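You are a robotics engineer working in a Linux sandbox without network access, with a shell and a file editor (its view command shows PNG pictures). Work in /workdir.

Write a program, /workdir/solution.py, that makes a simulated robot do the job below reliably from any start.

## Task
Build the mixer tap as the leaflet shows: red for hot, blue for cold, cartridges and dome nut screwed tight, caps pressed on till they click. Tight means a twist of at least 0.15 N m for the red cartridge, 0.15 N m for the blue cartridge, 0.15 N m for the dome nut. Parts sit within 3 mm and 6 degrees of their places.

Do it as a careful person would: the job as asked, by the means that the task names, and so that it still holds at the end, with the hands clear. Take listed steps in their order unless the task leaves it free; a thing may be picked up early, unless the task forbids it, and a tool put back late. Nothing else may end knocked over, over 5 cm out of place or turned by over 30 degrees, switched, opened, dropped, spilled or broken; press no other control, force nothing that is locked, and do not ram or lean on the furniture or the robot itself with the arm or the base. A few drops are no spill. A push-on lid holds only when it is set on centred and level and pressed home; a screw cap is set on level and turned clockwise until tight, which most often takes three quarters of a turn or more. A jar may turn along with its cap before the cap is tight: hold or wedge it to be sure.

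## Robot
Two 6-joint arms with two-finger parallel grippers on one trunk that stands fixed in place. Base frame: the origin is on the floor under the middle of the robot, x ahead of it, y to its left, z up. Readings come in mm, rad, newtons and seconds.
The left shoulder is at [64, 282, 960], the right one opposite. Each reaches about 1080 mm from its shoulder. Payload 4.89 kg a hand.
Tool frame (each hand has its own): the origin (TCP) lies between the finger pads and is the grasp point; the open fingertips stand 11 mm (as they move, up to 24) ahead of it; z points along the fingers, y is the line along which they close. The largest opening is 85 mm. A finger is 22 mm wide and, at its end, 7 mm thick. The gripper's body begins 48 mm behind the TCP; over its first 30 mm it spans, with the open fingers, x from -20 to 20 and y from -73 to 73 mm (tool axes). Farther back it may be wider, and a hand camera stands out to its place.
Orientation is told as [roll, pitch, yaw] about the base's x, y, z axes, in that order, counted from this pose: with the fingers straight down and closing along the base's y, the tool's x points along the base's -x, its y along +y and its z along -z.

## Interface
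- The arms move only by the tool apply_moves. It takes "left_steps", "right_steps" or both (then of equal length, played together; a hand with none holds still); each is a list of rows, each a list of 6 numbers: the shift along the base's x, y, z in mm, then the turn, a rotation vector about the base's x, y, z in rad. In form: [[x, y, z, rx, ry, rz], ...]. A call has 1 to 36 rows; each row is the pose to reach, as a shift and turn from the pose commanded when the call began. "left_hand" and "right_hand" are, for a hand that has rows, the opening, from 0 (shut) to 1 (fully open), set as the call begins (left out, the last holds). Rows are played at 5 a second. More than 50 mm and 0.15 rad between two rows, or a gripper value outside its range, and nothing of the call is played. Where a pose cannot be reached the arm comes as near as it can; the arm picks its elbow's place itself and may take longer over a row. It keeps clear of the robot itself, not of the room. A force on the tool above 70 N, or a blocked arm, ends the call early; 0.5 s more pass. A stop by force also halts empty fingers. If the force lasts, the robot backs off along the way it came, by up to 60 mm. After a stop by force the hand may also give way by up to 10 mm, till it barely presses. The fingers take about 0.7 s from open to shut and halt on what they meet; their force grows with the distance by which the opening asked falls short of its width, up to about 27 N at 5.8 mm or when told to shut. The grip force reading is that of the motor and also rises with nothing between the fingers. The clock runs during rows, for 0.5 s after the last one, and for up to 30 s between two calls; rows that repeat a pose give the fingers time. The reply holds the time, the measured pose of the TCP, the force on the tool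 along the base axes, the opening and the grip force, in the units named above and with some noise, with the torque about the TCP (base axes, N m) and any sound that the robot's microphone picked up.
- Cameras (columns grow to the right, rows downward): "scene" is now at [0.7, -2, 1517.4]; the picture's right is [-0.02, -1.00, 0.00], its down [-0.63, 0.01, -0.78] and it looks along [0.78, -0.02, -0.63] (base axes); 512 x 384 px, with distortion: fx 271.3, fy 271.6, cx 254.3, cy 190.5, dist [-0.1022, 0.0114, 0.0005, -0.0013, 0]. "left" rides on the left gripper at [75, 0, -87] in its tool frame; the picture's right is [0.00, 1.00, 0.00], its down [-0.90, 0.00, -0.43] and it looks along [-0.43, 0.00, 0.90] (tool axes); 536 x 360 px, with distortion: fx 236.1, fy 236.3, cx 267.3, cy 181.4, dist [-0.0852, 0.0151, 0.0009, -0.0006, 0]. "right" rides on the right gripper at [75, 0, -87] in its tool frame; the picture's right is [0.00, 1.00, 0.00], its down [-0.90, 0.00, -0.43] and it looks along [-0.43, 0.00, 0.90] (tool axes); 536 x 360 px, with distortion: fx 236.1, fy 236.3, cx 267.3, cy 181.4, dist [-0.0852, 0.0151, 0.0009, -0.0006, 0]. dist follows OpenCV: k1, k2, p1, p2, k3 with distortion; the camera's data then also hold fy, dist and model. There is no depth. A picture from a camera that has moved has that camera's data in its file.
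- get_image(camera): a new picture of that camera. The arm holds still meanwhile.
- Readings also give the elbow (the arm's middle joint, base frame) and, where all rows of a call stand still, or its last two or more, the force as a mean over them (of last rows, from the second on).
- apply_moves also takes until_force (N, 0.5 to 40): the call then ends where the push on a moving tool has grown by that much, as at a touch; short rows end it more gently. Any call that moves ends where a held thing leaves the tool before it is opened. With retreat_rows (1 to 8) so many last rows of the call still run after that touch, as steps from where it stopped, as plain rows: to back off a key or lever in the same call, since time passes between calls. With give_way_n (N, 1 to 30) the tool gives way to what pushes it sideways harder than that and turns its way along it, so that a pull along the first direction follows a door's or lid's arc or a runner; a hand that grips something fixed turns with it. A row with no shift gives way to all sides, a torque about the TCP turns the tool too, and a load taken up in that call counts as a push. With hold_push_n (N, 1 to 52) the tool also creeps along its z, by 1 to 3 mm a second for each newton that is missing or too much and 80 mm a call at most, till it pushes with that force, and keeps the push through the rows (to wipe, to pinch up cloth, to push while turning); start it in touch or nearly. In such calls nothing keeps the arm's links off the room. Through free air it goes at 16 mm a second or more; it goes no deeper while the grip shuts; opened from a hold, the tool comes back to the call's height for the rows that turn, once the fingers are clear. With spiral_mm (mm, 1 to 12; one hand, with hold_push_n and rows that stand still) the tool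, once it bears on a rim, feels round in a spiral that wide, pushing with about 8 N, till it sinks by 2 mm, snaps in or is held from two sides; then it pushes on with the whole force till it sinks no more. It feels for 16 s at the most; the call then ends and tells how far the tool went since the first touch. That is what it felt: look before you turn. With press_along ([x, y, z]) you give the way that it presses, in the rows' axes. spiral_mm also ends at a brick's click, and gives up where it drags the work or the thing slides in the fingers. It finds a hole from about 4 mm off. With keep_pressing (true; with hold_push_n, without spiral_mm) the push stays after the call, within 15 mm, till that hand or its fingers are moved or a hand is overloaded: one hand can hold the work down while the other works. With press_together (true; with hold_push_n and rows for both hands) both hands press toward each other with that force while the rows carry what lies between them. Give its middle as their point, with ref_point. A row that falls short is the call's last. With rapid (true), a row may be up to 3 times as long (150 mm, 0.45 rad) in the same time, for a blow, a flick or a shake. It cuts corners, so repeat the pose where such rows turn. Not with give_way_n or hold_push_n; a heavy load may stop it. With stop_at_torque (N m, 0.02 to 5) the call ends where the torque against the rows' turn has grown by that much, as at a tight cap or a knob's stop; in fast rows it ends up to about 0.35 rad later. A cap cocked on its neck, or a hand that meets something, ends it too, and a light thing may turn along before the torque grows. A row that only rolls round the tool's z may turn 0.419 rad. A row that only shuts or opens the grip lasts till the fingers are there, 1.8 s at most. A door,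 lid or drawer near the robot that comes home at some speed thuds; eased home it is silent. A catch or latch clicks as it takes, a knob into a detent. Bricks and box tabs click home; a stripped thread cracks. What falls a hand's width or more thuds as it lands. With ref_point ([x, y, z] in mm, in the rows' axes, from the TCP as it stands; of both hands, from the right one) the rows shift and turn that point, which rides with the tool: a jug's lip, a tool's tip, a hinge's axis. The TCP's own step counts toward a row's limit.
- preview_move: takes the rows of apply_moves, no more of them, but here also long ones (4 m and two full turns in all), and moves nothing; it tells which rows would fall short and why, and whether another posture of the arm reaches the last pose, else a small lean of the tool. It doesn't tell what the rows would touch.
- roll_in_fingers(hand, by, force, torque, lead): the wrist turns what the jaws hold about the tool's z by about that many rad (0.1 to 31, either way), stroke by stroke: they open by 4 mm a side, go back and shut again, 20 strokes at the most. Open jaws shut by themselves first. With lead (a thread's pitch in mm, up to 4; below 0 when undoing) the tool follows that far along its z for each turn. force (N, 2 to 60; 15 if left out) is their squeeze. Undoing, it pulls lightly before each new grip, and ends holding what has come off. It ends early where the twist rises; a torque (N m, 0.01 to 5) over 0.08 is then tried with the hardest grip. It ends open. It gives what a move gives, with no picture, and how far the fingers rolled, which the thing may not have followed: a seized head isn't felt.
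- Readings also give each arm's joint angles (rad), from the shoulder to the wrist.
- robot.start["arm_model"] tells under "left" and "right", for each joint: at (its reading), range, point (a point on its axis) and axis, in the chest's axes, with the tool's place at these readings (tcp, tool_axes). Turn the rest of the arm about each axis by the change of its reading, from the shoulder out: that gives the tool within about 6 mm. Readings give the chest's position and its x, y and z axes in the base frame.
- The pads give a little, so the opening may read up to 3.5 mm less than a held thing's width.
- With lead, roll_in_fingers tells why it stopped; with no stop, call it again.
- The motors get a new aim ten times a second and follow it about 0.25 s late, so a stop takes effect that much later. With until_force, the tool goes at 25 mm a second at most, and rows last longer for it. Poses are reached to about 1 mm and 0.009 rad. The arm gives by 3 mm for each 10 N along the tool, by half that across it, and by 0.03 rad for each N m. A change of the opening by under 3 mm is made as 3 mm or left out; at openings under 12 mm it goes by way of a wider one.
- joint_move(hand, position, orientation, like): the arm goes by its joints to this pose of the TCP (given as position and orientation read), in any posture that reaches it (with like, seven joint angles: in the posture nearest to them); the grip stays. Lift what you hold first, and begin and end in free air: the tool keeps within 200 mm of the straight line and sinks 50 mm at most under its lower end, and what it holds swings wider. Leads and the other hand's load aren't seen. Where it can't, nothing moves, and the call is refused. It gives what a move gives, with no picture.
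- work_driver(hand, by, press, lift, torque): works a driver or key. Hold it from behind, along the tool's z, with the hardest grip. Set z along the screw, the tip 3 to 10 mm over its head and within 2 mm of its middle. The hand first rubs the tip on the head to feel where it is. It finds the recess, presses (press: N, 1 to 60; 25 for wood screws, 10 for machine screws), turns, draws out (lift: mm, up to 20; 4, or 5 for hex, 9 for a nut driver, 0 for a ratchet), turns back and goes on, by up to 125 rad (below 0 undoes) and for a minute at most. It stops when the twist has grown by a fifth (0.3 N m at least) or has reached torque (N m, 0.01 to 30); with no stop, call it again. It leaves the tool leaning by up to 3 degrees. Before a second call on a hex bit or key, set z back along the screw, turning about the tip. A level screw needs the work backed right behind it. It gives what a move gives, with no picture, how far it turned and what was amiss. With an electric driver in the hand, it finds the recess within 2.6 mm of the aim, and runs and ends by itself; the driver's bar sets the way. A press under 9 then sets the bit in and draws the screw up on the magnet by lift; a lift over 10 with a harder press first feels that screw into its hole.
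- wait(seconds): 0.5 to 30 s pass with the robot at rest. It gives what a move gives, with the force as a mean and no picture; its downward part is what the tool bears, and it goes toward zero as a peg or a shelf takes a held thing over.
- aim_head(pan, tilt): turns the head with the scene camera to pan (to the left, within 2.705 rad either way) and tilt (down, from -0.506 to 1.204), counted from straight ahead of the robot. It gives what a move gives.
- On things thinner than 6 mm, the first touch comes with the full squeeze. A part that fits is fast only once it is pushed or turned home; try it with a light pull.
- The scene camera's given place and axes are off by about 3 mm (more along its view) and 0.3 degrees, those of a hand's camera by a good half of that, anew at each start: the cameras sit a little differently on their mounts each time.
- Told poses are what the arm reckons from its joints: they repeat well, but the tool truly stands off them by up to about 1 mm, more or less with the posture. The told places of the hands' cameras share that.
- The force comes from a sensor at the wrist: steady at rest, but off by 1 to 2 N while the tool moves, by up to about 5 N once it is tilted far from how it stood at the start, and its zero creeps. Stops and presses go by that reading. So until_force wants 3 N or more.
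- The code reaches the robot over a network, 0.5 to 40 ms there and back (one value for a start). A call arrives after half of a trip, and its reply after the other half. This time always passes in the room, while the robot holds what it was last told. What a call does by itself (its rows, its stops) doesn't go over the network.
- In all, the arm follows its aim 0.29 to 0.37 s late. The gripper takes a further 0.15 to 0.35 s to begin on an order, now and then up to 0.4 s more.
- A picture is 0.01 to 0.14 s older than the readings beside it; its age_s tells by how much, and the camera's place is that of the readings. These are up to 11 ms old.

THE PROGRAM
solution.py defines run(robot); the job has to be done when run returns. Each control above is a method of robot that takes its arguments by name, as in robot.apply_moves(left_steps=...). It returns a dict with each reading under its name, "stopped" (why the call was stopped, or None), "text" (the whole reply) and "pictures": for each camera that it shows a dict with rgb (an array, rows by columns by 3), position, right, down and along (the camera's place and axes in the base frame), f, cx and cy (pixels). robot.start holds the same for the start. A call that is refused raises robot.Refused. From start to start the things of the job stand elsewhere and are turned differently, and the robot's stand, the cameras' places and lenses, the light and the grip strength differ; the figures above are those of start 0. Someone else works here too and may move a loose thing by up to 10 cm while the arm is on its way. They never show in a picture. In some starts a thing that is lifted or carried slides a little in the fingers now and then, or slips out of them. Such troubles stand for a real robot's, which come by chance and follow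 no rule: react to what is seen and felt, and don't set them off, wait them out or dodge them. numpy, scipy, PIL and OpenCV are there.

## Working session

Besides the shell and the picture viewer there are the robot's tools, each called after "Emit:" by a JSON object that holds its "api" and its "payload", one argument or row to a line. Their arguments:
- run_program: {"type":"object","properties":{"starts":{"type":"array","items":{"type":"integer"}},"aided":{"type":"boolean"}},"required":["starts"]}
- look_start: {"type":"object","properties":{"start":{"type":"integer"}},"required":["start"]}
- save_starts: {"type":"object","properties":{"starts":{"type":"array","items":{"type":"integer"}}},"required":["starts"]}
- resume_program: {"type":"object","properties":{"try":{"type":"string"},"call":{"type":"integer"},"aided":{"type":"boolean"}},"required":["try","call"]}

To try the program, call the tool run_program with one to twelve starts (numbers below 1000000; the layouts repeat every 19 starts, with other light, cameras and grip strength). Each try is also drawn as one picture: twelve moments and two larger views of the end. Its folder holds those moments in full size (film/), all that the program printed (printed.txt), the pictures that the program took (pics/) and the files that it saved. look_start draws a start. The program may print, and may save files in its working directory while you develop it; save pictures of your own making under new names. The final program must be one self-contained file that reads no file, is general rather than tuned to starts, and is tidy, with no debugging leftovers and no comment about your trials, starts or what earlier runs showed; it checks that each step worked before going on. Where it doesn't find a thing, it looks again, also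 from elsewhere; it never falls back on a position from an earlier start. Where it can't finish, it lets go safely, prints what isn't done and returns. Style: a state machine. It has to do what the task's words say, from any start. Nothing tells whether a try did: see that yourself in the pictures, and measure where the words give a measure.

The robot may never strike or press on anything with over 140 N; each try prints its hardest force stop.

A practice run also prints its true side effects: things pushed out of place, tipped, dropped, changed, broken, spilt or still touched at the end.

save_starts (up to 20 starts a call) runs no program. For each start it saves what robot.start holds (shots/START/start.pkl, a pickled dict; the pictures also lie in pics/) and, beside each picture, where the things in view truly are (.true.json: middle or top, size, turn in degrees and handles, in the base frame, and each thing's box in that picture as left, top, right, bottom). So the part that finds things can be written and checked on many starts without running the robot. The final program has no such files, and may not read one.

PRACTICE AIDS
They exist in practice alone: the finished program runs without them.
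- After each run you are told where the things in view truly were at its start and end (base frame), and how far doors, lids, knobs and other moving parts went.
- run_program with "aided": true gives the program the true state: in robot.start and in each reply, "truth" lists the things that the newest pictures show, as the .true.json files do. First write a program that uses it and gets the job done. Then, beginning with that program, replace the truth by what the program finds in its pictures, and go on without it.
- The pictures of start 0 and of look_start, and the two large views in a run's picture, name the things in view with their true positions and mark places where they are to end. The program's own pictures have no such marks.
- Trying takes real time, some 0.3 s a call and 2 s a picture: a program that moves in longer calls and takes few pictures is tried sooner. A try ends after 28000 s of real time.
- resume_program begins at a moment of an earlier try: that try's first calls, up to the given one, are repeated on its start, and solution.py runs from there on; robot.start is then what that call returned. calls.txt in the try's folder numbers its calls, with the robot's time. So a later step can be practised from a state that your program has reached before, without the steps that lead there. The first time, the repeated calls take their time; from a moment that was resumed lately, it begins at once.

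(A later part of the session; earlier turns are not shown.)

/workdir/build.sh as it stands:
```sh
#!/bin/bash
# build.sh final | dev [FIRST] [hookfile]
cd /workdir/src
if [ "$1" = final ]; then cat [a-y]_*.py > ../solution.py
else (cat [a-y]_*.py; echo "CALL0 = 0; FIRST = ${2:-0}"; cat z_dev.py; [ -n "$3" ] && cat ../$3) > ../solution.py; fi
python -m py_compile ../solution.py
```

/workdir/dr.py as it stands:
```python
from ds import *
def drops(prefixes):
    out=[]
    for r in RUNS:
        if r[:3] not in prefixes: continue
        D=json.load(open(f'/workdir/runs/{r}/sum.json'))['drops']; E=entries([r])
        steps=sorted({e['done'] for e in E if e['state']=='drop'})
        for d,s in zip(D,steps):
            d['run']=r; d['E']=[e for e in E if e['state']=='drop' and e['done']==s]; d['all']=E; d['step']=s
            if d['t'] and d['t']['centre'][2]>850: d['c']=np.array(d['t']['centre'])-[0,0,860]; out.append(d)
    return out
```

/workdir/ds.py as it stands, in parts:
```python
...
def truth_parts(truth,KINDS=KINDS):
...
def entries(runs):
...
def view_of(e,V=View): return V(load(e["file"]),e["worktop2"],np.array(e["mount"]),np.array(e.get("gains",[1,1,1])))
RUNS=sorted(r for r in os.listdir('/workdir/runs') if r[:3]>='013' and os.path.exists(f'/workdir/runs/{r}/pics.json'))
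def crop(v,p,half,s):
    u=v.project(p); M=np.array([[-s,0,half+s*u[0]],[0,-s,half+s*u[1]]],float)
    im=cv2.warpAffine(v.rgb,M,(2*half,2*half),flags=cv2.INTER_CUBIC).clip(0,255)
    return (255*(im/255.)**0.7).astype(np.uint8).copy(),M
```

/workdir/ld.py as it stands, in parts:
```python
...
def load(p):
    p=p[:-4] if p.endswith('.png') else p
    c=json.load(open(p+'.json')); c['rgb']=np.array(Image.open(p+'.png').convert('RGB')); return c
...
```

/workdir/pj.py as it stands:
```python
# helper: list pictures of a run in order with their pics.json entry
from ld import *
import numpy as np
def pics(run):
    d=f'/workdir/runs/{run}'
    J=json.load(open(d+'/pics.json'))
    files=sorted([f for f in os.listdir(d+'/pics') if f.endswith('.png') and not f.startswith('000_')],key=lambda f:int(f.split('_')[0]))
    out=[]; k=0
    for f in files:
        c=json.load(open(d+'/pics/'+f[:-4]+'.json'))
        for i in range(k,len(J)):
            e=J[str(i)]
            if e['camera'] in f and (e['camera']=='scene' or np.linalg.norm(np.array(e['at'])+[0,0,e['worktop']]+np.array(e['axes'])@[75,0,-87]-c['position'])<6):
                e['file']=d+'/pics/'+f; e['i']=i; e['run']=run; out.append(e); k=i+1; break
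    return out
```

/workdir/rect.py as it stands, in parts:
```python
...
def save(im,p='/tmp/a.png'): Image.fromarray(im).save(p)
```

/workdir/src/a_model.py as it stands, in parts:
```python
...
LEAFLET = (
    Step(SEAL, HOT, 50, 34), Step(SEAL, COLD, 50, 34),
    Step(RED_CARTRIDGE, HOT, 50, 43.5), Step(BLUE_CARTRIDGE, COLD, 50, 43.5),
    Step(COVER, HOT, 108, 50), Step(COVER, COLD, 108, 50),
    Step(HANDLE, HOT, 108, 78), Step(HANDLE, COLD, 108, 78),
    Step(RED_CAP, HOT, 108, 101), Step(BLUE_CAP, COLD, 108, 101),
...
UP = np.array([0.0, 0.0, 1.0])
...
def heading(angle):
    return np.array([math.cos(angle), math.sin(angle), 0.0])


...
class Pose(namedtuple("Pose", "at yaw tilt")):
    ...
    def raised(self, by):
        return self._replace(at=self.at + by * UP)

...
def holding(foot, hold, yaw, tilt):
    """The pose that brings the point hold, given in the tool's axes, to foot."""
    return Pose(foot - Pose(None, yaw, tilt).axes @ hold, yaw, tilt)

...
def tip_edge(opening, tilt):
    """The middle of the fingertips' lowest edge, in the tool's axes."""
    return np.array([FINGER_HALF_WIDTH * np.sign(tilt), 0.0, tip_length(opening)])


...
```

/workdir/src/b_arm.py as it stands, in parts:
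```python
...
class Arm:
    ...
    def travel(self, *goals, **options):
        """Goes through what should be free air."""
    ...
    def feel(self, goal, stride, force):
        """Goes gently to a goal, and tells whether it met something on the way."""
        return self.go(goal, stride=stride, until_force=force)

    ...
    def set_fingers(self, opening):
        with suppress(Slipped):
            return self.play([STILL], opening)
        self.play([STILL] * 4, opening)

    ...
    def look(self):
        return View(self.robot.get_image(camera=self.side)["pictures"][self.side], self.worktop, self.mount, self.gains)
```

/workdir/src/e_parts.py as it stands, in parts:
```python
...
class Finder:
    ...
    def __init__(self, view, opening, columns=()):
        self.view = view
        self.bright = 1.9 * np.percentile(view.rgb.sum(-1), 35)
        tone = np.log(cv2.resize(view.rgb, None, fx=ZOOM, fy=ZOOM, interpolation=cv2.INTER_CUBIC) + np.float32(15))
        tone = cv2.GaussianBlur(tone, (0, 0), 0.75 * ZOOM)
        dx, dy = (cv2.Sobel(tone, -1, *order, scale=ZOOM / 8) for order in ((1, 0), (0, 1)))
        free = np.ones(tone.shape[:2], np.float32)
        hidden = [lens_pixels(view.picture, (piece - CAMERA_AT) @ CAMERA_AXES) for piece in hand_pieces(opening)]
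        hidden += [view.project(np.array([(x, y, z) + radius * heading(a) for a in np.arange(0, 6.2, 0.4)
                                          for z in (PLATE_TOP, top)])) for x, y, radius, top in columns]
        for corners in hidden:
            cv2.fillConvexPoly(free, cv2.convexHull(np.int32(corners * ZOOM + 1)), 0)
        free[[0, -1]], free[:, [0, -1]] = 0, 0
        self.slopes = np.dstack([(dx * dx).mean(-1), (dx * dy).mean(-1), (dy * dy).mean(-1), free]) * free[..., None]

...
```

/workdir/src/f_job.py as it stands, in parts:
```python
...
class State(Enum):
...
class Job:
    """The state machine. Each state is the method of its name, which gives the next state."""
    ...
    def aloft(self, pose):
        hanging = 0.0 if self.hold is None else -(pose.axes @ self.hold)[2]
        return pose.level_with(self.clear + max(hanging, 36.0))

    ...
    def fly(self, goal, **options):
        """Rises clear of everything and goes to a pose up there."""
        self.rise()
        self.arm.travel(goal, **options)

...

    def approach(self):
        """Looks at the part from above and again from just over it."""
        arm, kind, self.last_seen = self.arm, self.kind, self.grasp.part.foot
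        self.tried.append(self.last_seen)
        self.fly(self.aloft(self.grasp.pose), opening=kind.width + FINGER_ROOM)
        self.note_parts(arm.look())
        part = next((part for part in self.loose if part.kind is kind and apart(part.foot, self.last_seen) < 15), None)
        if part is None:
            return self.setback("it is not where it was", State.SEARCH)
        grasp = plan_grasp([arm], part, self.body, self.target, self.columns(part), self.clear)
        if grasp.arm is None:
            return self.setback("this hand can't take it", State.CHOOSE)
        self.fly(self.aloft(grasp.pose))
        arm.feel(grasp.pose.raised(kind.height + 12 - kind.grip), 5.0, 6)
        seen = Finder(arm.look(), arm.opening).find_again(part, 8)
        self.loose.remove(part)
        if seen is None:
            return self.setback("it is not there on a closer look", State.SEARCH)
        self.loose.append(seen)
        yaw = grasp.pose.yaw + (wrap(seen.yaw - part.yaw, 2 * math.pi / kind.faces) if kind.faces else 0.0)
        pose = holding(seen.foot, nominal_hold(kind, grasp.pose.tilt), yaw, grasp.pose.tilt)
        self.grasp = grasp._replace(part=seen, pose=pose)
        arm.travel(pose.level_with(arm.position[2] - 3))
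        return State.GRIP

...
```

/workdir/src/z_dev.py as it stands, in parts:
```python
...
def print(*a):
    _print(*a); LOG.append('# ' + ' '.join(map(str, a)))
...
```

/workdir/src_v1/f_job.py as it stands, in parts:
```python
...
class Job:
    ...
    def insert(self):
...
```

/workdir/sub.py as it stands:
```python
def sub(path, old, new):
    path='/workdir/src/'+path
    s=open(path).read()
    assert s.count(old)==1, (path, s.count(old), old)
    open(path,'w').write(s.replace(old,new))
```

View /tmp/a.png

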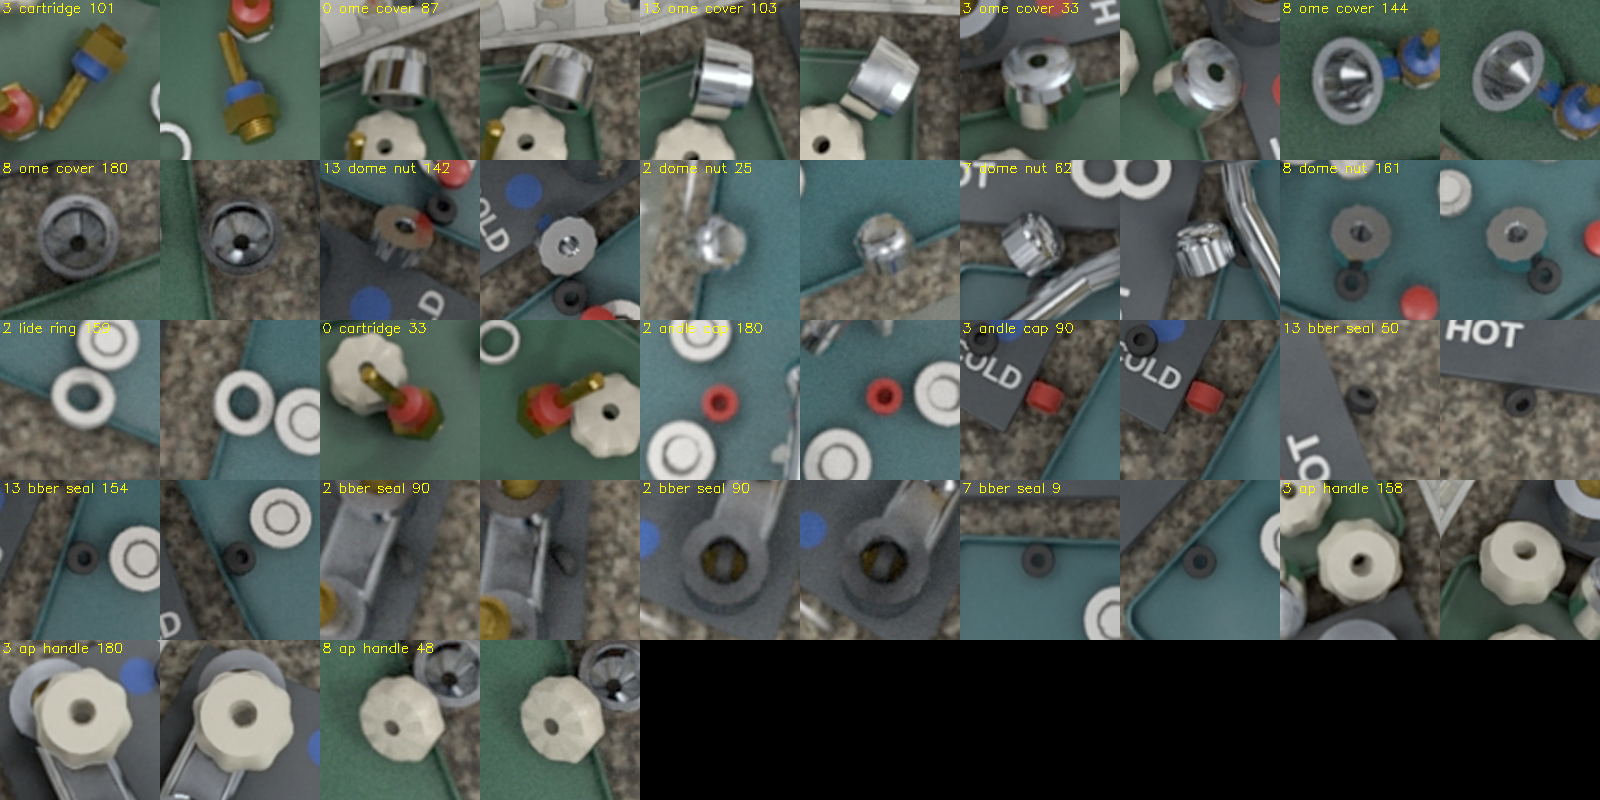

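```bash
cd /workdir; cat slides.py; python - <<'E'
import json,glob,re
for r in sorted(glob.glob('runs/01[56]_*')):
    s=json.load(open(r+'/sum.json')); print(r[5:],'seat',s['seat'],'spiral',s['spiral'])
E
grep -A8 '== grip 11' runs/016_start21/log.txt | cut -c1-220 | grep -o 'F\[.*'; grep -B2 -A1 '== lower 11' runs/016_start21/log.txt | cut -c1-220
```

```text
from pj import *
exec(src('a'))
for run in sys.argv[1:]:
    P=pics(run); first=None; seen={}
    for e in P:
        if not e['truth'] or e['done']>=14: continue
        k=LEAFLET[e['done']].kind
        c=[t for t in e['truth'] if t['name']==k.name]
        if e['hold'] is not None and c:
            at=np.array(e['at'])+e['worktop']*UP
            t=min(c,key=lambda t:np.linalg.norm(np.array(t['centre'])-at))
            rel=(np.array(t['centre'])-at)@np.array(e['axes'])
            if e['state']=='pick': first=rel
            elif first is not None and np.linalg.norm(rel-first)>1.7 and k is not SPOUT: print(run,e['i'],e['state'],k.name,'slide',(rel-first).round(1),t.get('tilt'))
        for t in e['truth']:
            if t['name']==k.name or t['name'] in [s.kind.name for s in LEAFLET[:e['done']]]: continue
            L=seen.setdefault(t['name'],[])
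            if all(apart(t['centre'],o)>4 for o in L):
                if L and len(L)>=(2 if t['name'] in('rubber seal','chrome cover','tap handle','glide ring') else 1): print(run,e['i'],e['state'],e['done'],'moved?',t['name'],L,t['centre'])
                L.append(t['centre'])
015_start1 seat [0.8, -0.3, -0.9] spiral []
015_start15 seat [0.4, 0.6, -0.9, -1.0, 0.3, 0.0, -0.0, -0.0, 2.0, -1.5, -0.4, 5.9, -0.2, 0.2] spiral [8, 11]
015_start7 seat [-0.2, 0.3, -0.8, -1.4, 0.0, 0.4, 0.1, 0.1, 3.6, -0.2, 42.9, 40.0, 2.0, 0.2] spiral [8, 10, 11, 12]
016_start20 seat [-0.3] spiral []
016_start21 seat [-0.3, 0.8, -1.2, -1.3, 1.1, -0.3, 0.1, 26.6, 4.6, -1.5, 0.4, 4.3, 2.3, 0.3] spiral [7, 8, 11, 12]
016_start22 seat [-0.8, -0.0, -1.0, -1.2, 0.0, -0.2, -0.1, -0.2, 3.4, 3.6, 43.1] spiral [8, 9, 10]
016_start23 seat [-0.2, 0.0, -0.8, -0.3, 0.1, 0.0, 4.6, 26.6, 3.1, 2.7, 42.5, 14.7, 1.4, 0.7] spiral [6, 7, 8, 9, 10, 11]
016_start24 seat [-0.0, -0.3, -1.0, -0.8, -0.0, 0.2, 26.7, 9.5, 26.9, -1.2, -1.4, 0.5, 0.1, -0.3, 0.6] spiral [6, 7, 7]
016_start25 seat [1.4, -0.3, -1.0, -1.0, -0.0, 0.1, 0.1] spiral []
016_start26 seat [-0.1, -0.1, -0.8, -0.8, -0.1] spiral []
016_start27 seat [0.3] spiral []
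016_start28 seat [0.1] spiral []
016_start29 seat [-0.3, 0.3, -1.0, -0.4, 0.3, 0.6] spiral []
F[0.4, -0.9, 0.0] T[0.14, 0.05, -0.01] w50.8  
F[0.3, -0.2, 0.3] T[0.0, 0.05, 0.0] w34.6  
F[-0.1, -0.6, -1.8] T[0.0, -0.01, -0.01] w34.6  
F[0.0, -0.8, -2.3] T[0.02, -0.01, -0.01] w34.6  
F[0.1, -1.2, -2.1] T[0.07, -0.01, -0.01] w34.6  
F[-0.3, -0.9, -2.1] T[0.03, -0.08, 0.0] w34.6  
374 t848.9 r 8r [53.9, 309.8, -0.4, -0.0, 0.0, -0.0]  > [680.4, 51.4, 1037.1] [0.0, 0.0, 0.073] F[-0.3, -0.9, -2.1] T[0.03, -0.08, 0.0] w34.6  
375 pic #62 swivel spout [674.0, 117.0, 1021.0] yaw -176.0 tilt 0 rel [ 1.6 65.9 16.1]
== lower 11 swivel spout
376 t850.7 r 5r [-0.1, -160.1, 0.0, 0.0, 0.0, -0.0]  > [680.0, -109.3, 1037.2] [0.0, 0.0, 0.073] F[0.2, -0.2, -1.6] T[-0.08, 0.01, -0.01] w34.6  
```

```bash
cd /workdir; cat > /tmp/a.py <<'E'
import sys; sys.path.insert(0,'/workdir')
from dr import *
from PIL import Image
ims=[]
for d in drops(['017']):
    if 'spout' in d['name']:
        e=d['E'][1]; im,_=crop(view_of(e),d['c'],160,1.8); cv2.putText(im,f"{d['run'][9:]} {d['t']['tilt']}",(2,12),0,0.45,(255,255,0),1); ims.append(im)
E=entries(['016_start21'])
for e in [e for e in E if e['done']==11 and e['state']=='approach']+[e for e in E if e['done']==12 and e['state']=='approach'][:1]+[e for e in E if e['done']==11 and e['state']=='carry']:
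    t=[t for t in e['truth'] if 'spout' in t['name']]
    c=np.array(t[0]['centre'])-[0,0,860] if e['done']==11 else np.array(e['at'])*[1,1,0]+[60,0,0]
    ims.append(crop(view_of(e),c,160,1.2)[0])
while len(ims)%5: ims.append(ims[0]*0)
Image.fromarray(np.vstack([np.hstack(ims[i:i+5]) for i in range(0,len(ims),5)])).save('/tmp/a.png')
E
python /tmp/a.py
```

```text
(no output)
```

View /tmp/a.png

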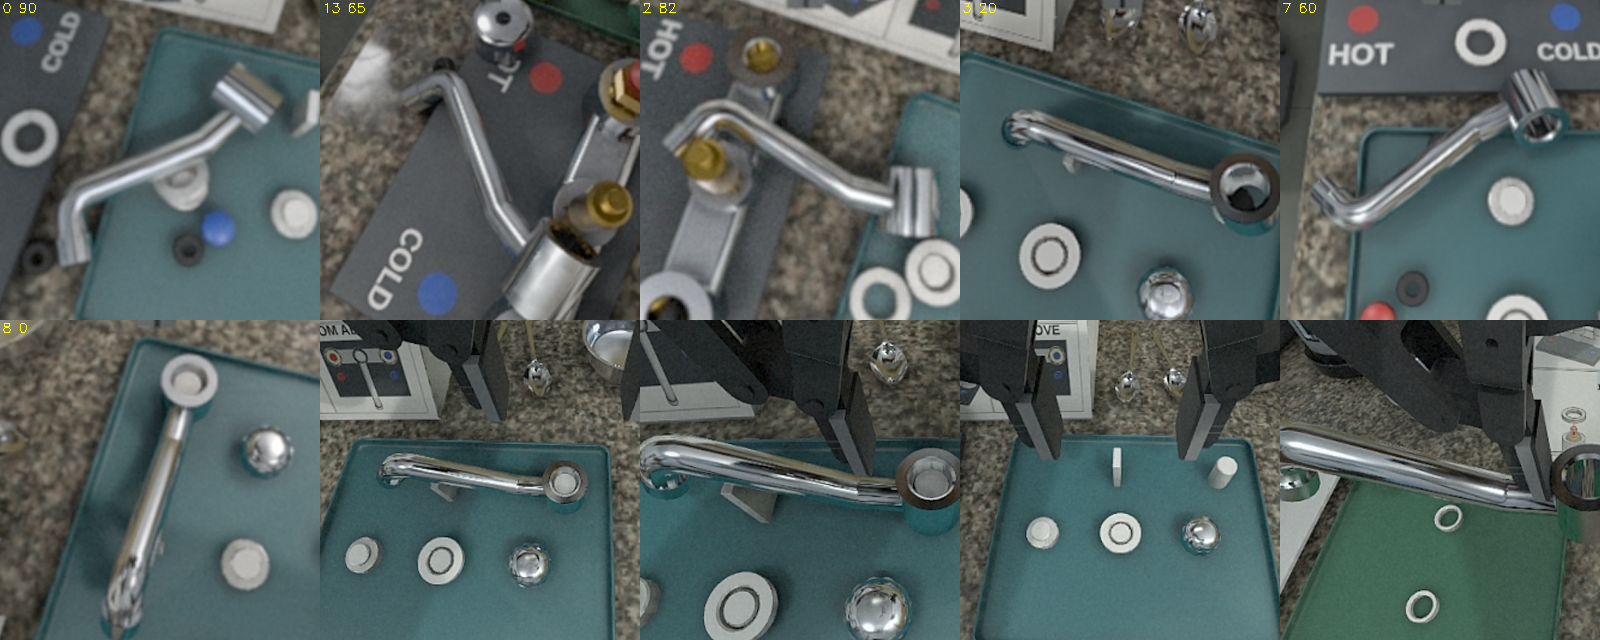

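```bash
cd /workdir; python slides.py $(ls runs | grep '^01[34]') 2>&1 | grep slide | head -20; cat > /tmp/c.py <<'E'
import sys; sys.path.insert(0,'/workdir')
from ds import *
n=0
for run in RUNS:
    if run[:3] not in sys.argv[1:]: continue
    J=json.load(open(f'/workdir/runs/{run}/pics.json'))
    for i,e in J.items():
        if e['hold'] is None or not e['truth']: continue
        k=LEAFLET[e['done']].kind
        foot=np.array(e['at'])+np.array(e['axes'])@e['hold']
        T=[t for t in truth_parts(e['truth']) if t.kind is k]
        if not T: continue
        t=min(T,key=lambda t:np.linalg.norm(t.foot-foot)); n+=1
        d=t.foot-[0,0,e['worktop']-860]-foot
        if np.abs(d).max()>2.0 or t.tilt>2: print(run,k.name,d.round(1),t.tilt)
print(n)
E
python /tmp/c.py 015 016
```

```text
013_start4 18 carry rubber seal slide [ 0.8 -1.5  0.4] 0
013_start4 30 carry red cartridge slide [-0.2  0.5  3.3] 0
013_start4 31 insert red cartridge slide [-0.2  0.4  3.1] 0
014_start2 27 carry glide ring slide [-1.8 -0.5  1. ] 1
015_start7 rubber seal [ 2.1  0.8 -0.2] 1
015_start7 glide ring [2.3 1.1 0. ] 0
015_start7 swivel spout [-2.6 -0.7 -4.5] 3
015_start7 glide ring [ 0.3  2.2 -0.8] 1
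016_start21 red handle cap [-0.2 -0.5 -0.2] 4
016_start22 blue handle cap [ 1.2 -0.2 -0.2] 3
016_start23 red handle cap [-0.9  0.5 -0.4] 3
016_start24 tap handle [-0.7  0.  -9.8] 3
016_start24 tap handle [ 2.6 -0.1 -7.5] 3
016_start29 rubber seal [0.  0.6 0. ] 7
107
```

```bash
cd /workdir; python - <<'E'
from sub import sub
sub('e_parts.py','interpolation=cv2.INTER_CUBIC) + np.float32(15))','interpolation=cv2.INTER_CUBIC).clip(0) + 15)')
E
cat > hook_spout.py <<'E'
def hook(job):
    def grip(self):
        arm, part = self.arm, self.grasp.part
        off, w, z = ((0, 35, 8), (40, 17, 5))[MODE]
        spot = part.foot + off * heading(part.yaw) + z * UP
        pose = holding(spot, tip_edge(w, 0), part.yaw, 0.0)
        self.fly(self.aloft(pose), opening=w + 16)
        arm.feel(pose, 4.0, 6); arm.set_fingers(0)
        self.hold = (part.foot - arm.position) @ arm.axes
        arm.feel(pose.raised(40), 4.0, 8)
        out = []
        try:
            for i in range(24):
                arm.travel(pose.raised(120)._replace(at=pose.at + (-60 * (i % 2), 100 * (i % 2), 120), yaw=pose.yaw + 0.8 * (i % 2)))
                if i % 2 == 0:
                    arm.look(); t = [t for t in self.robot.truth if 'spout' in t['name']]
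                    if t: out.append((*((np.array(t[0]['centre']) - arm.position - arm.worktop * UP) @ arm.axes).round().astype(int).tolist(), t[0]['tilt']))
        except Slipped: out.append(f'slip{i}')
        print(MODE, arm.opening, [o for k, o in enumerate(out) if k == 0 or isinstance(o, str) or np.abs(np.subtract(o, out[k - 1])).max() > 1], len(out))
        return State.END
    Job.grip = grip
E
(echo MODE=0; cat hook_spout.py) > /tmp/h.py; cp /tmp/h.py h.py; ./build.sh dev 11 h.py
```

```text
(no output)
```

Emit:
{"api": "run_program", "payload": {
  "starts": [4,7,22,23,24],
  "aided": true
}}

```text
start 4: the program ran to its end; ended at 169 s after 86 calls; force stops 0; side effects: mixer spout is still touched; picture: runs/018_start4/film.png
truly, at the start (base frame, mm): mixer body middle [751.0, -113.0, 912.0], turned -92.0 degrees; rubber seal middle [670.0, -308.0, 868.0], turned 178.0 degrees; chrome cover middle [695.0, 220.0, 878.0], turned -180.0 degrees; tap handle middle [785.0, 220.0, 875.0], turned -180.0 degrees; glide ring middle [730.0, -315.0, 874.0], turned 178.0 degrees; rubber seal middle [669.0, -363.0, 868.0], turned 178.0 degrees; chrome cover middle [695.0, 60.0, 878.0], turned -180.0 degrees; tap handle middle [785.0, 60.0, 875.0], turned -180.0 degrees; glide ring middle [728.0, -385.0, 874.0], turned 178.0 degrees; swivel spout middle [787.0, -416.0, 899.0], turned 178.0 degrees; red cartridge middle [785.0, 140.0, 897.0], turned 180.0 degrees; red handle cap middle [665.0, -478.0, 870.0], turned 178.0 degrees; blue cartridge middle [695.0, 140.0, 897.0], turned 180.0 degrees; blue handle cap middle [667.0, -423.0, 870.0], turned 178.0 degrees; dome nut middle [726.0, -455.0, 875.0], turned 178.0 degrees; kitchen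 scale tare button middle [664.0, 325.0, 879.0], slid to -0.0 (shut 0.0, open 2.0)
truly, at the end (base frame, mm): mixer body middle [751.0, -113.0, 912.0], turned -92.0 degrees; chrome cover middle [695.0, 220.0, 878.0], turned -180.0 degrees; tap handle middle [785.0, 220.0, 875.0], turned -180.0 degrees; glide ring middle [731.0, -317.0, 874.0], turned 178.0 degrees; rubber seal middle [669.0, -365.0, 868.0], turned 177.0 degrees; chrome cover middle [695.0, 60.0, 878.0], turned -180.0 degrees; tap handle middle [785.0, 60.0, 875.0], turned -180.0 degrees; glide ring middle [726.0, -388.0, 874.0], turned 179.0 degrees; swivel spout middle [677.0, -356.0, 948.0], turned -130.0 degrees; red cartridge middle [785.0, 140.0, 897.0], turned 180.0 degrees; red handle cap middle [664.0, -480.0, 870.0], turned 177.0 degrees; blue cartridge middle [695.0, 140.0, 897.0], turned 180.0 degrees; blue handle cap middle [666.0, -425.0, 870.0], turned 177.0 degrees; dome nut middle [707.0, -482.0, 875.0], turned 176.0 degrees; teal tray middle [733.0, -398.0, 881.0], turned -92.0 degrees; teaspoon middle [945.0, -375.0, 867.0], turned 174.0 degrees
truly, parts that move: kitchen scale tare button slides from 0 (shut) to 2 (open) mm: -0 at the start, -0 to -0 on the way, -0 at the end
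0 34.0 [(-63, 2, 53, 48), (-59, 10, 61, 55), (-54, 14, 65, 61), (-52, 16, 67, 64)] 12

start 7: the program ran to its end; ended at 181 s after 89 calls; force stops 0; side effects: mixer spout is still touched; picture: runs/018_start7/film.png
truly, at the start (base frame, mm): mixer body middle [656.0, -205.0, 912.0], turned 2.0 degrees; rubber seal middle [625.0, -345.0, 868.0], turned 180.0 degrees; chrome cover middle [645.0, 170.0, 878.0], turned 180.0 degrees; tap handle middle [735.0, 170.0, 875.0], turned 180.0 degrees; glide ring middle [685.0, -350.0, 874.0], turned 180.0 degrees; rubber seal middle [625.0, -400.0, 868.0], turned 180.0 degrees; chrome cover middle [645.0, 10.0, 878.0], turned 180.0 degrees; tap handle middle [735.0, 10.0, 875.0], turned 180.0 degrees; glide ring middle [685.0, -420.0, 874.0], turned 180.0 degrees; swivel spout middle [745.0, -449.0, 899.0], turned 180.0 degrees; red cartridge middle [735.0, 90.0, 897.0], turned 180.0 degrees; red handle cap middle [625.0, -515.0, 870.0], turned 180.0 degrees; blue cartridge middle [645.0, 90.0, 897.0], turned 180.0 degrees; blue handle cap middle [625.0, -460.0, 870.0], turned 180.0 degrees; dome nut middle [685.0, -490.0, 875.0], turned 180.0 degrees; green tray middle [690.0, 90.0, 866.0], turned -90.0 degrees
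truly, at the end (base frame, mm): mixer body middle [656.0, -205.0, 912.0], turned 2.0 degrees; rubber seal middle [627.0, -348.0, 868.0], turned 179.0 degrees; chrome cover middle [645.0, 170.0, 878.0], turned 180.0 degrees; tap handle middle [735.0, 170.0, 875.0], turned 180.0 degrees; glide ring middle [686.0, -353.0, 874.0], turned 179.0 degrees; rubber seal middle [626.0, -403.0, 868.0], turned 179.0 degrees; chrome cover middle [645.0, 10.0, 878.0], turned 180.0 degrees; tap handle middle [735.0, 10.0, 875.0], turned 180.0 degrees; glide ring middle [685.0, -423.0, 874.0], turned 179.0 degrees; swivel spout middle [641.0, -372.0, 959.0], turned -136.0 degrees; red cartridge middle [735.0, 90.0, 897.0], turned 180.0 degrees; red handle cap middle [623.0, -518.0, 870.0], turned 179.0 degrees; blue cartridge middle [645.0, 90.0, 897.0], turned 180.0 degrees; blue handle cap middle [625.0, -463.0, 870.0], turned 179.0 degrees; dome nut middle [684.0, -494.0, 875.0], turned 179.0 degrees; teal tray middle [690.0, -434.0, 881.0], turned -91.0 degrees
truly, parts that move: kitchen scale tare button slides from 0 (shut) to 2 (open) mm: -0 at the start, -0 to -0 on the way, -0 at the end
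0 34.8 [(-62, 0, 53, 48), (-61, 0, 56, 51)] 12

start 22: the program ran to its end; ended at 171 s after 86 calls; force stops 0; side effects: mixer spout is still touched; picture: runs/018_start22/film.png
truly, at the start (base frame, mm): mixer body middle [756.0, 78.0, 912.0], turned -88.0 degrees; rubber seal middle [673.0, -98.0, 868.0], turned 178.0 degrees; chrome cover middle [688.0, 411.0, 878.0], turned -179.0 degrees; tap handle middle [778.0, 414.0, 875.0], turned -179.0 degrees; glide ring middle [733.0, -105.0, 874.0], turned 178.0 degrees; rubber seal middle [671.0, -153.0, 868.0], turned 178.0 degrees; chrome cover middle [692.0, 252.0, 878.0], turned -179.0 degrees; tap handle middle [782.0, 254.0, 875.0], turned -179.0 degrees; glide ring middle [730.0, -175.0, 874.0], turned 178.0 degrees; swivel spout middle [789.0, -207.0, 899.0], turned 178.0 degrees; red cartridge middle [780.0, 334.0, 897.0], turned -179.0 degrees; blue cartridge middle [690.0, 332.0, 897.0], turned -179.0 degrees; blue handle cap middle [668.0, -213.0, 870.0], turned 178.0 degrees; dome nut middle [727.0, -245.0, 875.0], turned 178.0 degrees; kitchen scale tare button middle [664.0, 525.0, 879.0], slid to -0.0 (shut 0.0, open 2.0); green tray middle [735.0, 333.0, 866.0], turned -89.0 degrees
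truly, at the end (base frame, mm): mixer body middle [756.0, 78.0, 912.0], turned -88.0 degrees; chrome cover middle [688.0, 411.0, 878.0], turned -179.0 degrees; tap handle middle [778.0, 414.0, 875.0], turned -179.0 degrees; glide ring middle [733.0, -107.0, 874.0], turned 177.0 degrees; rubber seal middle [671.0, -155.0, 868.0], turned 177.0 degrees; chrome cover middle [692.0, 252.0, 878.0], turned -179.0 degrees; tap handle middle [782.0, 254.0, 875.0], turned -179.0 degrees; glide ring middle [730.0, -177.0, 874.0], turned 177.0 degrees; swivel spout middle [684.0, -127.0, 962.0], turned -137.0 degrees; red cartridge middle [780.0, 334.0, 897.0], turned -179.0 degrees; red handle cap middle [665.0, -269.0, 870.0], turned 177.0 degrees; blue cartridge middle [690.0, 332.0, 897.0], turned -179.0 degrees; blue handle cap middle [668.0, -215.0, 870.0], turned 177.0 degrees; dome nut middle [727.0, -247.0, 875.0], turned 177.0 degrees; teal tray middle [735.0, -188.0, 881.0], turned -93.0 degrees; teaspoon middle [945.0, -175.0, 867.0], turned 174.0 degrees
truly, parts that move: kitchen scale tare button slides from 0 (shut) to 2 (open) mm: -0 at the start, -0 to -0 on the way, -0 at the end; top drawer slides from 0 (shut) to 515 (open) mm: -0 at the start, -0 to -0 on the way, -0 at the end
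0 34.7 [(-62, -2, 52, 48), (-62, -3, 53, 48)] 12

start 23: the program ran to its end; ended at 172 s after 87 calls; force stops 0; side effects: mixer spout is still touched; picture: runs/018_start23/film.png
truly, at the start (base frame, mm): mixer body middle [751.0, -114.0, 912.0], turned -92.0 degrees; rubber seal middle [670.0, -309.0, 868.0], turned 178.0 degrees; chrome cover middle [695.0, 220.0, 878.0], turned 180.0 degrees; tap handle middle [785.0, 220.0, 875.0], turned 180.0 degrees; glide ring middle [730.0, -316.0, 874.0], turned 178.0 degrees; rubber seal middle [668.0, -364.0, 868.0], turned 178.0 degrees; chrome cover middle [695.0, 60.0, 878.0], turned 180.0 degrees; tap handle middle [785.0, 60.0, 875.0], turned 180.0 degrees; glide ring middle [728.0, -386.0, 874.0], turned 178.0 degrees; swivel spout middle [787.0, -417.0, 899.0], turned 178.0 degrees; red cartridge middle [785.0, 140.0, 897.0], turned 180.0 degrees; red handle cap middle [665.0, -479.0, 870.0], turned 178.0 degrees; blue cartridge middle [695.0, 140.0, 897.0], turned 180.0 degrees; blue handle cap middle [666.0, -424.0, 870.0], turned 178.0 degrees; dome nut middle [725.0, -456.0, 875.0], turned 178.0 degrees; kitchen scale tare button middle [664.0, 325.0, 879.0], slid to -0.0 (shut 0.0, open 2.0)
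truly, at the end (base frame, mm): mixer body middle [751.0, -114.0, 912.0], turned -92.0 degrees; chrome cover middle [695.0, 220.0, 878.0], turned 180.0 degrees; tap handle middle [785.0, 220.0, 875.0], turned 180.0 degrees; glide ring middle [744.0, -316.0, 875.0], turned 171.0 degrees; rubber seal middle [680.0, -364.0, 868.0], turned 177.0 degrees; chrome cover middle [695.0, 60.0, 878.0], turned 180.0 degrees; tap handle middle [785.0, 60.0, 875.0], turned 180.0 degrees; glide ring middle [738.0, -388.0, 874.0], turned -128.0 degrees; swivel spout middle [725.0, -358.0, 945.0], turned -135.0 degrees; red cartridge middle [785.0, 140.0, 897.0], turned 180.0 degrees; red handle cap middle [674.0, -479.0, 870.0], turned 177.0 degrees; blue cartridge middle [695.0, 140.0, 897.0], turned 180.0 degrees; blue handle cap middle [677.0, -424.0, 870.0], turned 177.0 degrees; dome nut middle [736.0, -457.0, 875.0], turned 177.0 degrees; teal tray middle [744.0, -398.0, 881.0], turned -93.0 degrees; teaspoon middle [945.0, -375.0, 867.0], turned 174.0 degrees
truly, parts that move: kitchen scale tare button slides from 0 (shut) to 2 (open) mm: -0 at the start, -0 to -0 on the way, -0 at the end
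0 33.5 [(-61, 2, 53, 48), (-45, 13, 74, 70), (-28, -14, 66, 81), (-22, -16, 68, 86), (-21, -16, 70, 88)] 12

start 24: the program ran to its end; ended at 155 s after 79 calls; force stops 0; side effects: none; picture: runs/018_start24/film.png
truly, at the start (base frame, mm): mixer body middle [722.0, -67.0, 912.0], turned -88.0 degrees; rubber seal middle [666.0, -258.0, 868.0], turned -179.0 degrees; chrome cover middle [695.0, 270.0, 878.0], turned 180.0 degrees; tap handle middle [785.0, 270.0, 875.0], turned 180.0 degrees; glide ring middle [727.0, -262.0, 874.0], turned -179.0 degrees; rubber seal middle [667.0, -313.0, 868.0], turned -179.0 degrees; chrome cover middle [695.0, 110.0, 878.0], turned 180.0 degrees; tap handle middle [785.0, 110.0, 875.0], turned 180.0 degrees; glide ring middle [728.0, -332.0, 874.0], turned -179.0 degrees; swivel spout middle [788.0, -360.0, 899.0], turned -179.0 degrees; red cartridge middle [785.0, 190.0, 897.0], turned 180.0 degrees; red handle cap middle [669.0, -428.0, 870.0], turned -179.0 degrees; blue cartridge middle [695.0, 190.0, 897.0], turned 180.0 degrees; blue handle cap middle [668.0, -373.0, 870.0], turned -179.0 degrees; dome nut middle [729.0, -402.0, 875.0], turned -179.0 degrees; kitchen scale tare button middle [664.0, 375.0, 879.0], slid to -0.0 (shut 0.0, open 2.0)
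truly, at the end (base frame, mm): mixer body middle [722.0, -67.0, 912.0], turned -88.0 degrees; chrome cover middle [695.0, 270.0, 878.0], turned 180.0 degrees; tap handle middle [785.0, 270.0, 875.0], turned 180.0 degrees; glide ring middle [727.0, -260.0, 874.0], turned -179.0 degrees; rubber seal middle [669.0, -311.0, 868.0], turned -179.0 degrees; chrome cover middle [695.0, 110.0, 878.0], turned 180.0 degrees; tap handle middle [785.0, 110.0, 875.0], turned 180.0 degrees; glide ring middle [733.0, -322.0, 884.0], turned -172.0 degrees; swivel spout middle [718.0, -291.0, 885.0], turned -127.0 degrees; red cartridge middle [785.0, 190.0, 897.0], turned 180.0 degrees; red handle cap middle [672.0, -426.0, 870.0], turned -179.0 degrees; blue cartridge middle [695.0, 190.0, 897.0], turned 180.0 degrees; blue handle cap middle [670.0, -371.0, 870.0], turned -179.0 degrees; dome nut middle [731.0, -400.0, 875.0], turned -179.0 degrees; teal tray middle [735.0, -340.0, 881.0], turned -89.0 degrees; teaspoon middle [950.0, -370.0, 867.0], turned -170.0 degrees
truly, parts that move: kitchen scale tare button slides from 0 (shut) to 2 (open) mm: -0 at the start, -0 to -0 on the way, -0 at the end
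0 24.6 [(-61, 3, 56, 50), (-33, -4, 64, 77), (-11, -15, 70, 97), (5, -16, 69, 110), (5, -16, 71, 110), (6, -16, 71, 112), (6, -16, 73, 111), 'slip16'] 9
```

```bash
cd /workdir; (echo MODE=1; cat hook_spout.py) > h.py; ./build.sh dev 11 h.py
```

```text
(no output)
```

Emit:
{"api": "run_program", "payload": {
  "starts": [4,22,23,24],
  "aided": true
}}

```text
start 4: the program ran to its end; ended at 167 s after 86 calls; force stops 0; side effects: mixer spout is still touched; picture: runs/019_start4/film.png
truly, at the start (base frame, mm): mixer body middle [751.0, -113.0, 912.0], turned -92.0 degrees; rubber seal middle [670.0, -308.0, 868.0], turned 178.0 degrees; chrome cover middle [695.0, 220.0, 878.0], turned -180.0 degrees; tap handle middle [785.0, 220.0, 875.0], turned -180.0 degrees; glide ring middle [730.0, -315.0, 874.0], turned 178.0 degrees; rubber seal middle [669.0, -363.0, 868.0], turned 178.0 degrees; chrome cover middle [695.0, 60.0, 878.0], turned -180.0 degrees; tap handle middle [785.0, 60.0, 875.0], turned -180.0 degrees; glide ring middle [728.0, -385.0, 874.0], turned 178.0 degrees; swivel spout middle [787.0, -416.0, 899.0], turned 178.0 degrees; red cartridge middle [785.0, 140.0, 897.0], turned 180.0 degrees; red handle cap middle [665.0, -478.0, 870.0], turned 178.0 degrees; blue cartridge middle [695.0, 140.0, 897.0], turned 180.0 degrees; blue handle cap middle [667.0, -423.0, 870.0], turned 178.0 degrees; dome nut middle [726.0, -455.0, 875.0], turned 178.0 degrees; kitchen scale tare button middle [664.0, 325.0, 879.0], slid to -0.0 (shut 0.0, open 2.0)
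truly, at the end (base frame, mm): mixer body middle [751.0, -113.0, 912.0], turned -92.0 degrees; chrome cover middle [695.0, 220.0, 878.0], turned -180.0 degrees; tap handle middle [785.0, 220.0, 875.0], turned -180.0 degrees; glide ring middle [730.0, -315.0, 874.0], turned 178.0 degrees; rubber seal middle [669.0, -363.0, 868.0], turned 178.0 degrees; chrome cover middle [695.0, 60.0, 878.0], turned -180.0 degrees; tap handle middle [785.0, 60.0, 875.0], turned -180.0 degrees; glide ring middle [728.0, -385.0, 874.0], turned 178.0 degrees; swivel spout middle [707.0, -323.0, 1014.0], turned -136.0 degrees; red cartridge middle [785.0, 140.0, 897.0], turned 180.0 degrees; red handle cap middle [665.0, -478.0, 870.0], turned 178.0 degrees; blue cartridge middle [695.0, 140.0, 897.0], turned 180.0 degrees; blue handle cap middle [667.0, -423.0, 870.0], turned 178.0 degrees; dome nut middle [726.0, -455.0, 875.0], turned 178.0 degrees; teal tray middle [733.0, -396.0, 881.0], turned -92.0 degrees; teaspoon middle [945.0, -375.0, 867.0], turned 174.0 degrees
truly, parts that move: kitchen scale tare button slides from 0 (shut) to 2 (open) mm: -0 at the start, -0 to -0 on the way, -0 at the end
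1 17.7 [(-26, 0, -5, 0), (-26, 0, -4, 4), (-27, 0, -1, 8)] 12

start 22: the program ran to its end; ended at 171 s after 86 calls; force stops 0; side effects: mixer spout is still touched; picture: runs/019_start22/film.png
truly, at the start (base frame, mm): mixer body middle [756.0, 78.0, 912.0], turned -88.0 degrees; rubber seal middle [673.0, -98.0, 868.0], turned 178.0 degrees; chrome cover middle [688.0, 411.0, 878.0], turned -179.0 degrees; tap handle middle [778.0, 414.0, 875.0], turned -179.0 degrees; glide ring middle [733.0, -105.0, 874.0], turned 178.0 degrees; rubber seal middle [671.0, -153.0, 868.0], turned 178.0 degrees; chrome cover middle [692.0, 252.0, 878.0], turned -179.0 degrees; tap handle middle [782.0, 254.0, 875.0], turned -179.0 degrees; glide ring middle [730.0, -175.0, 874.0], turned 178.0 degrees; swivel spout middle [789.0, -207.0, 899.0], turned 178.0 degrees; red cartridge middle [780.0, 334.0, 897.0], turned -179.0 degrees; blue cartridge middle [690.0, 332.0, 897.0], turned -179.0 degrees; blue handle cap middle [668.0, -213.0, 870.0], turned 178.0 degrees; dome nut middle [727.0, -245.0, 875.0], turned 178.0 degrees; kitchen scale tare button middle [664.0, 525.0, 879.0], slid to -0.0 (shut 0.0, open 2.0); green tray middle [735.0, 333.0, 866.0], turned -89.0 degrees
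truly, at the end (base frame, mm): mixer body middle [756.0, 78.0, 912.0], turned -88.0 degrees; chrome cover middle [688.0, 411.0, 878.0], turned -179.0 degrees; tap handle middle [778.0, 414.0, 875.0], turned -179.0 degrees; glide ring middle [733.0, -105.0, 874.0], turned 178.0 degrees; rubber seal middle [671.0, -153.0, 868.0], turned 178.0 degrees; chrome cover middle [692.0, 252.0, 878.0], turned -179.0 degrees; tap handle middle [782.0, 254.0, 875.0], turned -179.0 degrees; glide ring middle [730.0, -175.0, 874.0], turned 178.0 degrees; swivel spout middle [707.0, -113.0, 1012.0], turned -136.0 degrees; red cartridge middle [780.0, 334.0, 897.0], turned -179.0 degrees; red handle cap middle [666.0, -268.0, 870.0], turned 178.0 degrees; blue cartridge middle [690.0, 332.0, 897.0], turned -179.0 degrees; blue handle cap middle [668.0, -213.0, 870.0], turned 178.0 degrees; dome nut middle [739.0, -218.0, 875.0], turned 178.0 degrees; teal tray middle [735.0, -186.0, 881.0], turned -92.0 degrees; teaspoon middle [945.0, -175.0, 867.0], turned 174.0 degrees
truly, parts that move: kitchen scale tare button slides from 0 (shut) to 2 (open) mm: -0 at the start, -0 to -0 on the way, -0 at the end; top drawer slides from 0 (shut) to 515 (open) mm: -0 at the start, -0 to -0 on the way, -0 at the end
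1 17.7 [(-26, 0, -5, 1), (-27, -1, -2, 5), (-28, 0, 0, 10)] 12

start 23: the program ran to its end; ended at 171 s after 87 calls; force stops 0; side effects: mixer spout is still touched; picture: runs/019_start23/film.png
truly, at the start (base frame, mm): mixer body middle [751.0, -114.0, 912.0], turned -92.0 degrees; rubber seal middle [670.0, -309.0, 868.0], turned 178.0 degrees; chrome cover middle [695.0, 220.0, 878.0], turned 180.0 degrees; tap handle middle [785.0, 220.0, 875.0], turned 180.0 degrees; glide ring middle [730.0, -316.0, 874.0], turned 178.0 degrees; rubber seal middle [668.0, -364.0, 868.0], turned 178.0 degrees; chrome cover middle [695.0, 60.0, 878.0], turned 180.0 degrees; tap handle middle [785.0, 60.0, 875.0], turned 180.0 degrees; glide ring middle [728.0, -386.0, 874.0], turned 178.0 degrees; swivel spout middle [787.0, -417.0, 899.0], turned 178.0 degrees; red cartridge middle [785.0, 140.0, 897.0], turned 180.0 degrees; red handle cap middle [665.0, -479.0, 870.0], turned 178.0 degrees; blue cartridge middle [695.0, 140.0, 897.0], turned 180.0 degrees; blue handle cap middle [666.0, -424.0, 870.0], turned 178.0 degrees; dome nut middle [725.0, -456.0, 875.0], turned 178.0 degrees; kitchen scale tare button middle [664.0, 325.0, 879.0], slid to -0.0 (shut 0.0, open 2.0)
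truly, at the end (base frame, mm): mixer body middle [751.0, -114.0, 912.0], turned -92.0 degrees; chrome cover middle [695.0, 220.0, 878.0], turned 180.0 degrees; tap handle middle [785.0, 220.0, 875.0], turned 180.0 degrees; glide ring middle [730.0, -316.0, 874.0], turned 178.0 degrees; rubber seal middle [668.0, -364.0, 868.0], turned 178.0 degrees; chrome cover middle [695.0, 60.0, 878.0], turned 180.0 degrees; tap handle middle [785.0, 60.0, 875.0], turned 180.0 degrees; glide ring middle [728.0, -386.0, 874.0], turned 178.0 degrees; swivel spout middle [710.0, -323.0, 1019.0], turned -136.0 degrees; red cartridge middle [785.0, 140.0, 897.0], turned 180.0 degrees; red handle cap middle [665.0, -479.0, 870.0], turned 178.0 degrees; blue cartridge middle [695.0, 140.0, 897.0], turned 180.0 degrees; blue handle cap middle [666.0, -424.0, 870.0], turned 178.0 degrees; dome nut middle [725.0, -456.0, 875.0], turned 178.0 degrees; teal tray middle [732.0, -396.0, 881.0], turned -92.0 degrees; teaspoon middle [945.0, -375.0, 867.0], turned 174.0 degrees
truly, parts that move: kitchen scale tare button slides from 0 (shut) to 2 (open) mm: -0 at the start, -0 to -0 on the way, -0 at the end
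1 17.6 [(-24, 0, -6, 0)] 12

start 24: the program ran to its end; ended at 166 s after 88 calls; force stops 0; side effects: mixer spout is still touched; picture: runs/019_start24/film.png
truly, at the start (base frame, mm): mixer body middle [722.0, -67.0, 912.0], turned -88.0 degrees; rubber seal middle [666.0, -258.0, 868.0], turned -179.0 degrees; chrome cover middle [695.0, 270.0, 878.0], turned 180.0 degrees; tap handle middle [785.0, 270.0, 875.0], turned 180.0 degrees; glide ring middle [727.0, -262.0, 874.0], turned -179.0 degrees; rubber seal middle [667.0, -313.0, 868.0], turned -179.0 degrees; chrome cover middle [695.0, 110.0, 878.0], turned 180.0 degrees; tap handle middle [785.0, 110.0, 875.0], turned 180.0 degrees; glide ring middle [728.0, -332.0, 874.0], turned -179.0 degrees; swivel spout middle [788.0, -360.0, 899.0], turned -179.0 degrees; red cartridge middle [785.0, 190.0, 897.0], turned 180.0 degrees; red handle cap middle [669.0, -428.0, 870.0], turned -179.0 degrees; blue cartridge middle [695.0, 190.0, 897.0], turned 180.0 degrees; blue handle cap middle [668.0, -373.0, 870.0], turned -179.0 degrees; dome nut middle [729.0, -402.0, 875.0], turned -179.0 degrees; kitchen scale tare button middle [664.0, 375.0, 879.0], slid to -0.0 (shut 0.0, open 2.0)
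truly, at the end (base frame, mm): mixer body middle [722.0, -67.0, 912.0], turned -88.0 degrees; rubber seal middle [666.0, -258.0, 868.0], turned -179.0 degrees; chrome cover middle [695.0, 270.0, 878.0], turned 180.0 degrees; tap handle middle [785.0, 270.0, 875.0], turned 180.0 degrees; glide ring middle [727.0, -262.0, 874.0], turned -179.0 degrees; rubber seal middle [667.0, -313.0, 868.0], turned -179.0 degrees; chrome cover middle [695.0, 110.0, 878.0], turned 180.0 degrees; tap handle middle [785.0, 110.0, 875.0], turned 180.0 degrees; glide ring middle [728.0, -332.0, 874.0], turned -179.0 degrees; swivel spout middle [710.0, -268.0, 1017.0], turned -133.0 degrees; red cartridge middle [785.0, 190.0, 897.0], turned 180.0 degrees; red handle cap middle [669.0, -428.0, 870.0], turned -179.0 degrees; blue cartridge middle [695.0, 190.0, 897.0], turned 180.0 degrees; blue handle cap middle [668.0, -373.0, 870.0], turned -179.0 degrees; dome nut middle [729.0, -402.0, 875.0], turned -179.0 degrees; teal tray middle [733.0, -342.0, 881.0], turned -89.0 degrees
truly, parts that move: kitchen scale tare button slides from 0 (shut) to 2 (open) mm: -0 at the start, -0 to -0 on the way, -0 at the end
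1 17.6 [(-26, 0, -5, 0), (-27, 0, -4, 3)] 12
```

```bash
cd /workdir; sed -i 's/off, w, z = ((0, 35, 8), (40, 17, 5))\[MODE\]/off, w, z = ((0, 35, 8), (40, 17, 5), (0, 35, 25))[MODE]/; s/part.yaw, 0.0)$/part.yaw - (MODE == 2) * math.pi \/ 2, 0.0)/; s/arm.feel(pose, 4.0, 6); arm.set_fingers(0)/st = arm.feel(pose, 2.0, 4); z0 = arm.position[2] - pose.at[2]; arm.set_fingers(0); print(st, round(z0, 1), arm.force, round(arm.position[2] - pose.at[2], 1))/' hook_spout.py; (echo MODE=2; cat hook_spout.py) > h.py; ./build.sh dev 11 h.py
```

```text
(no output)
```

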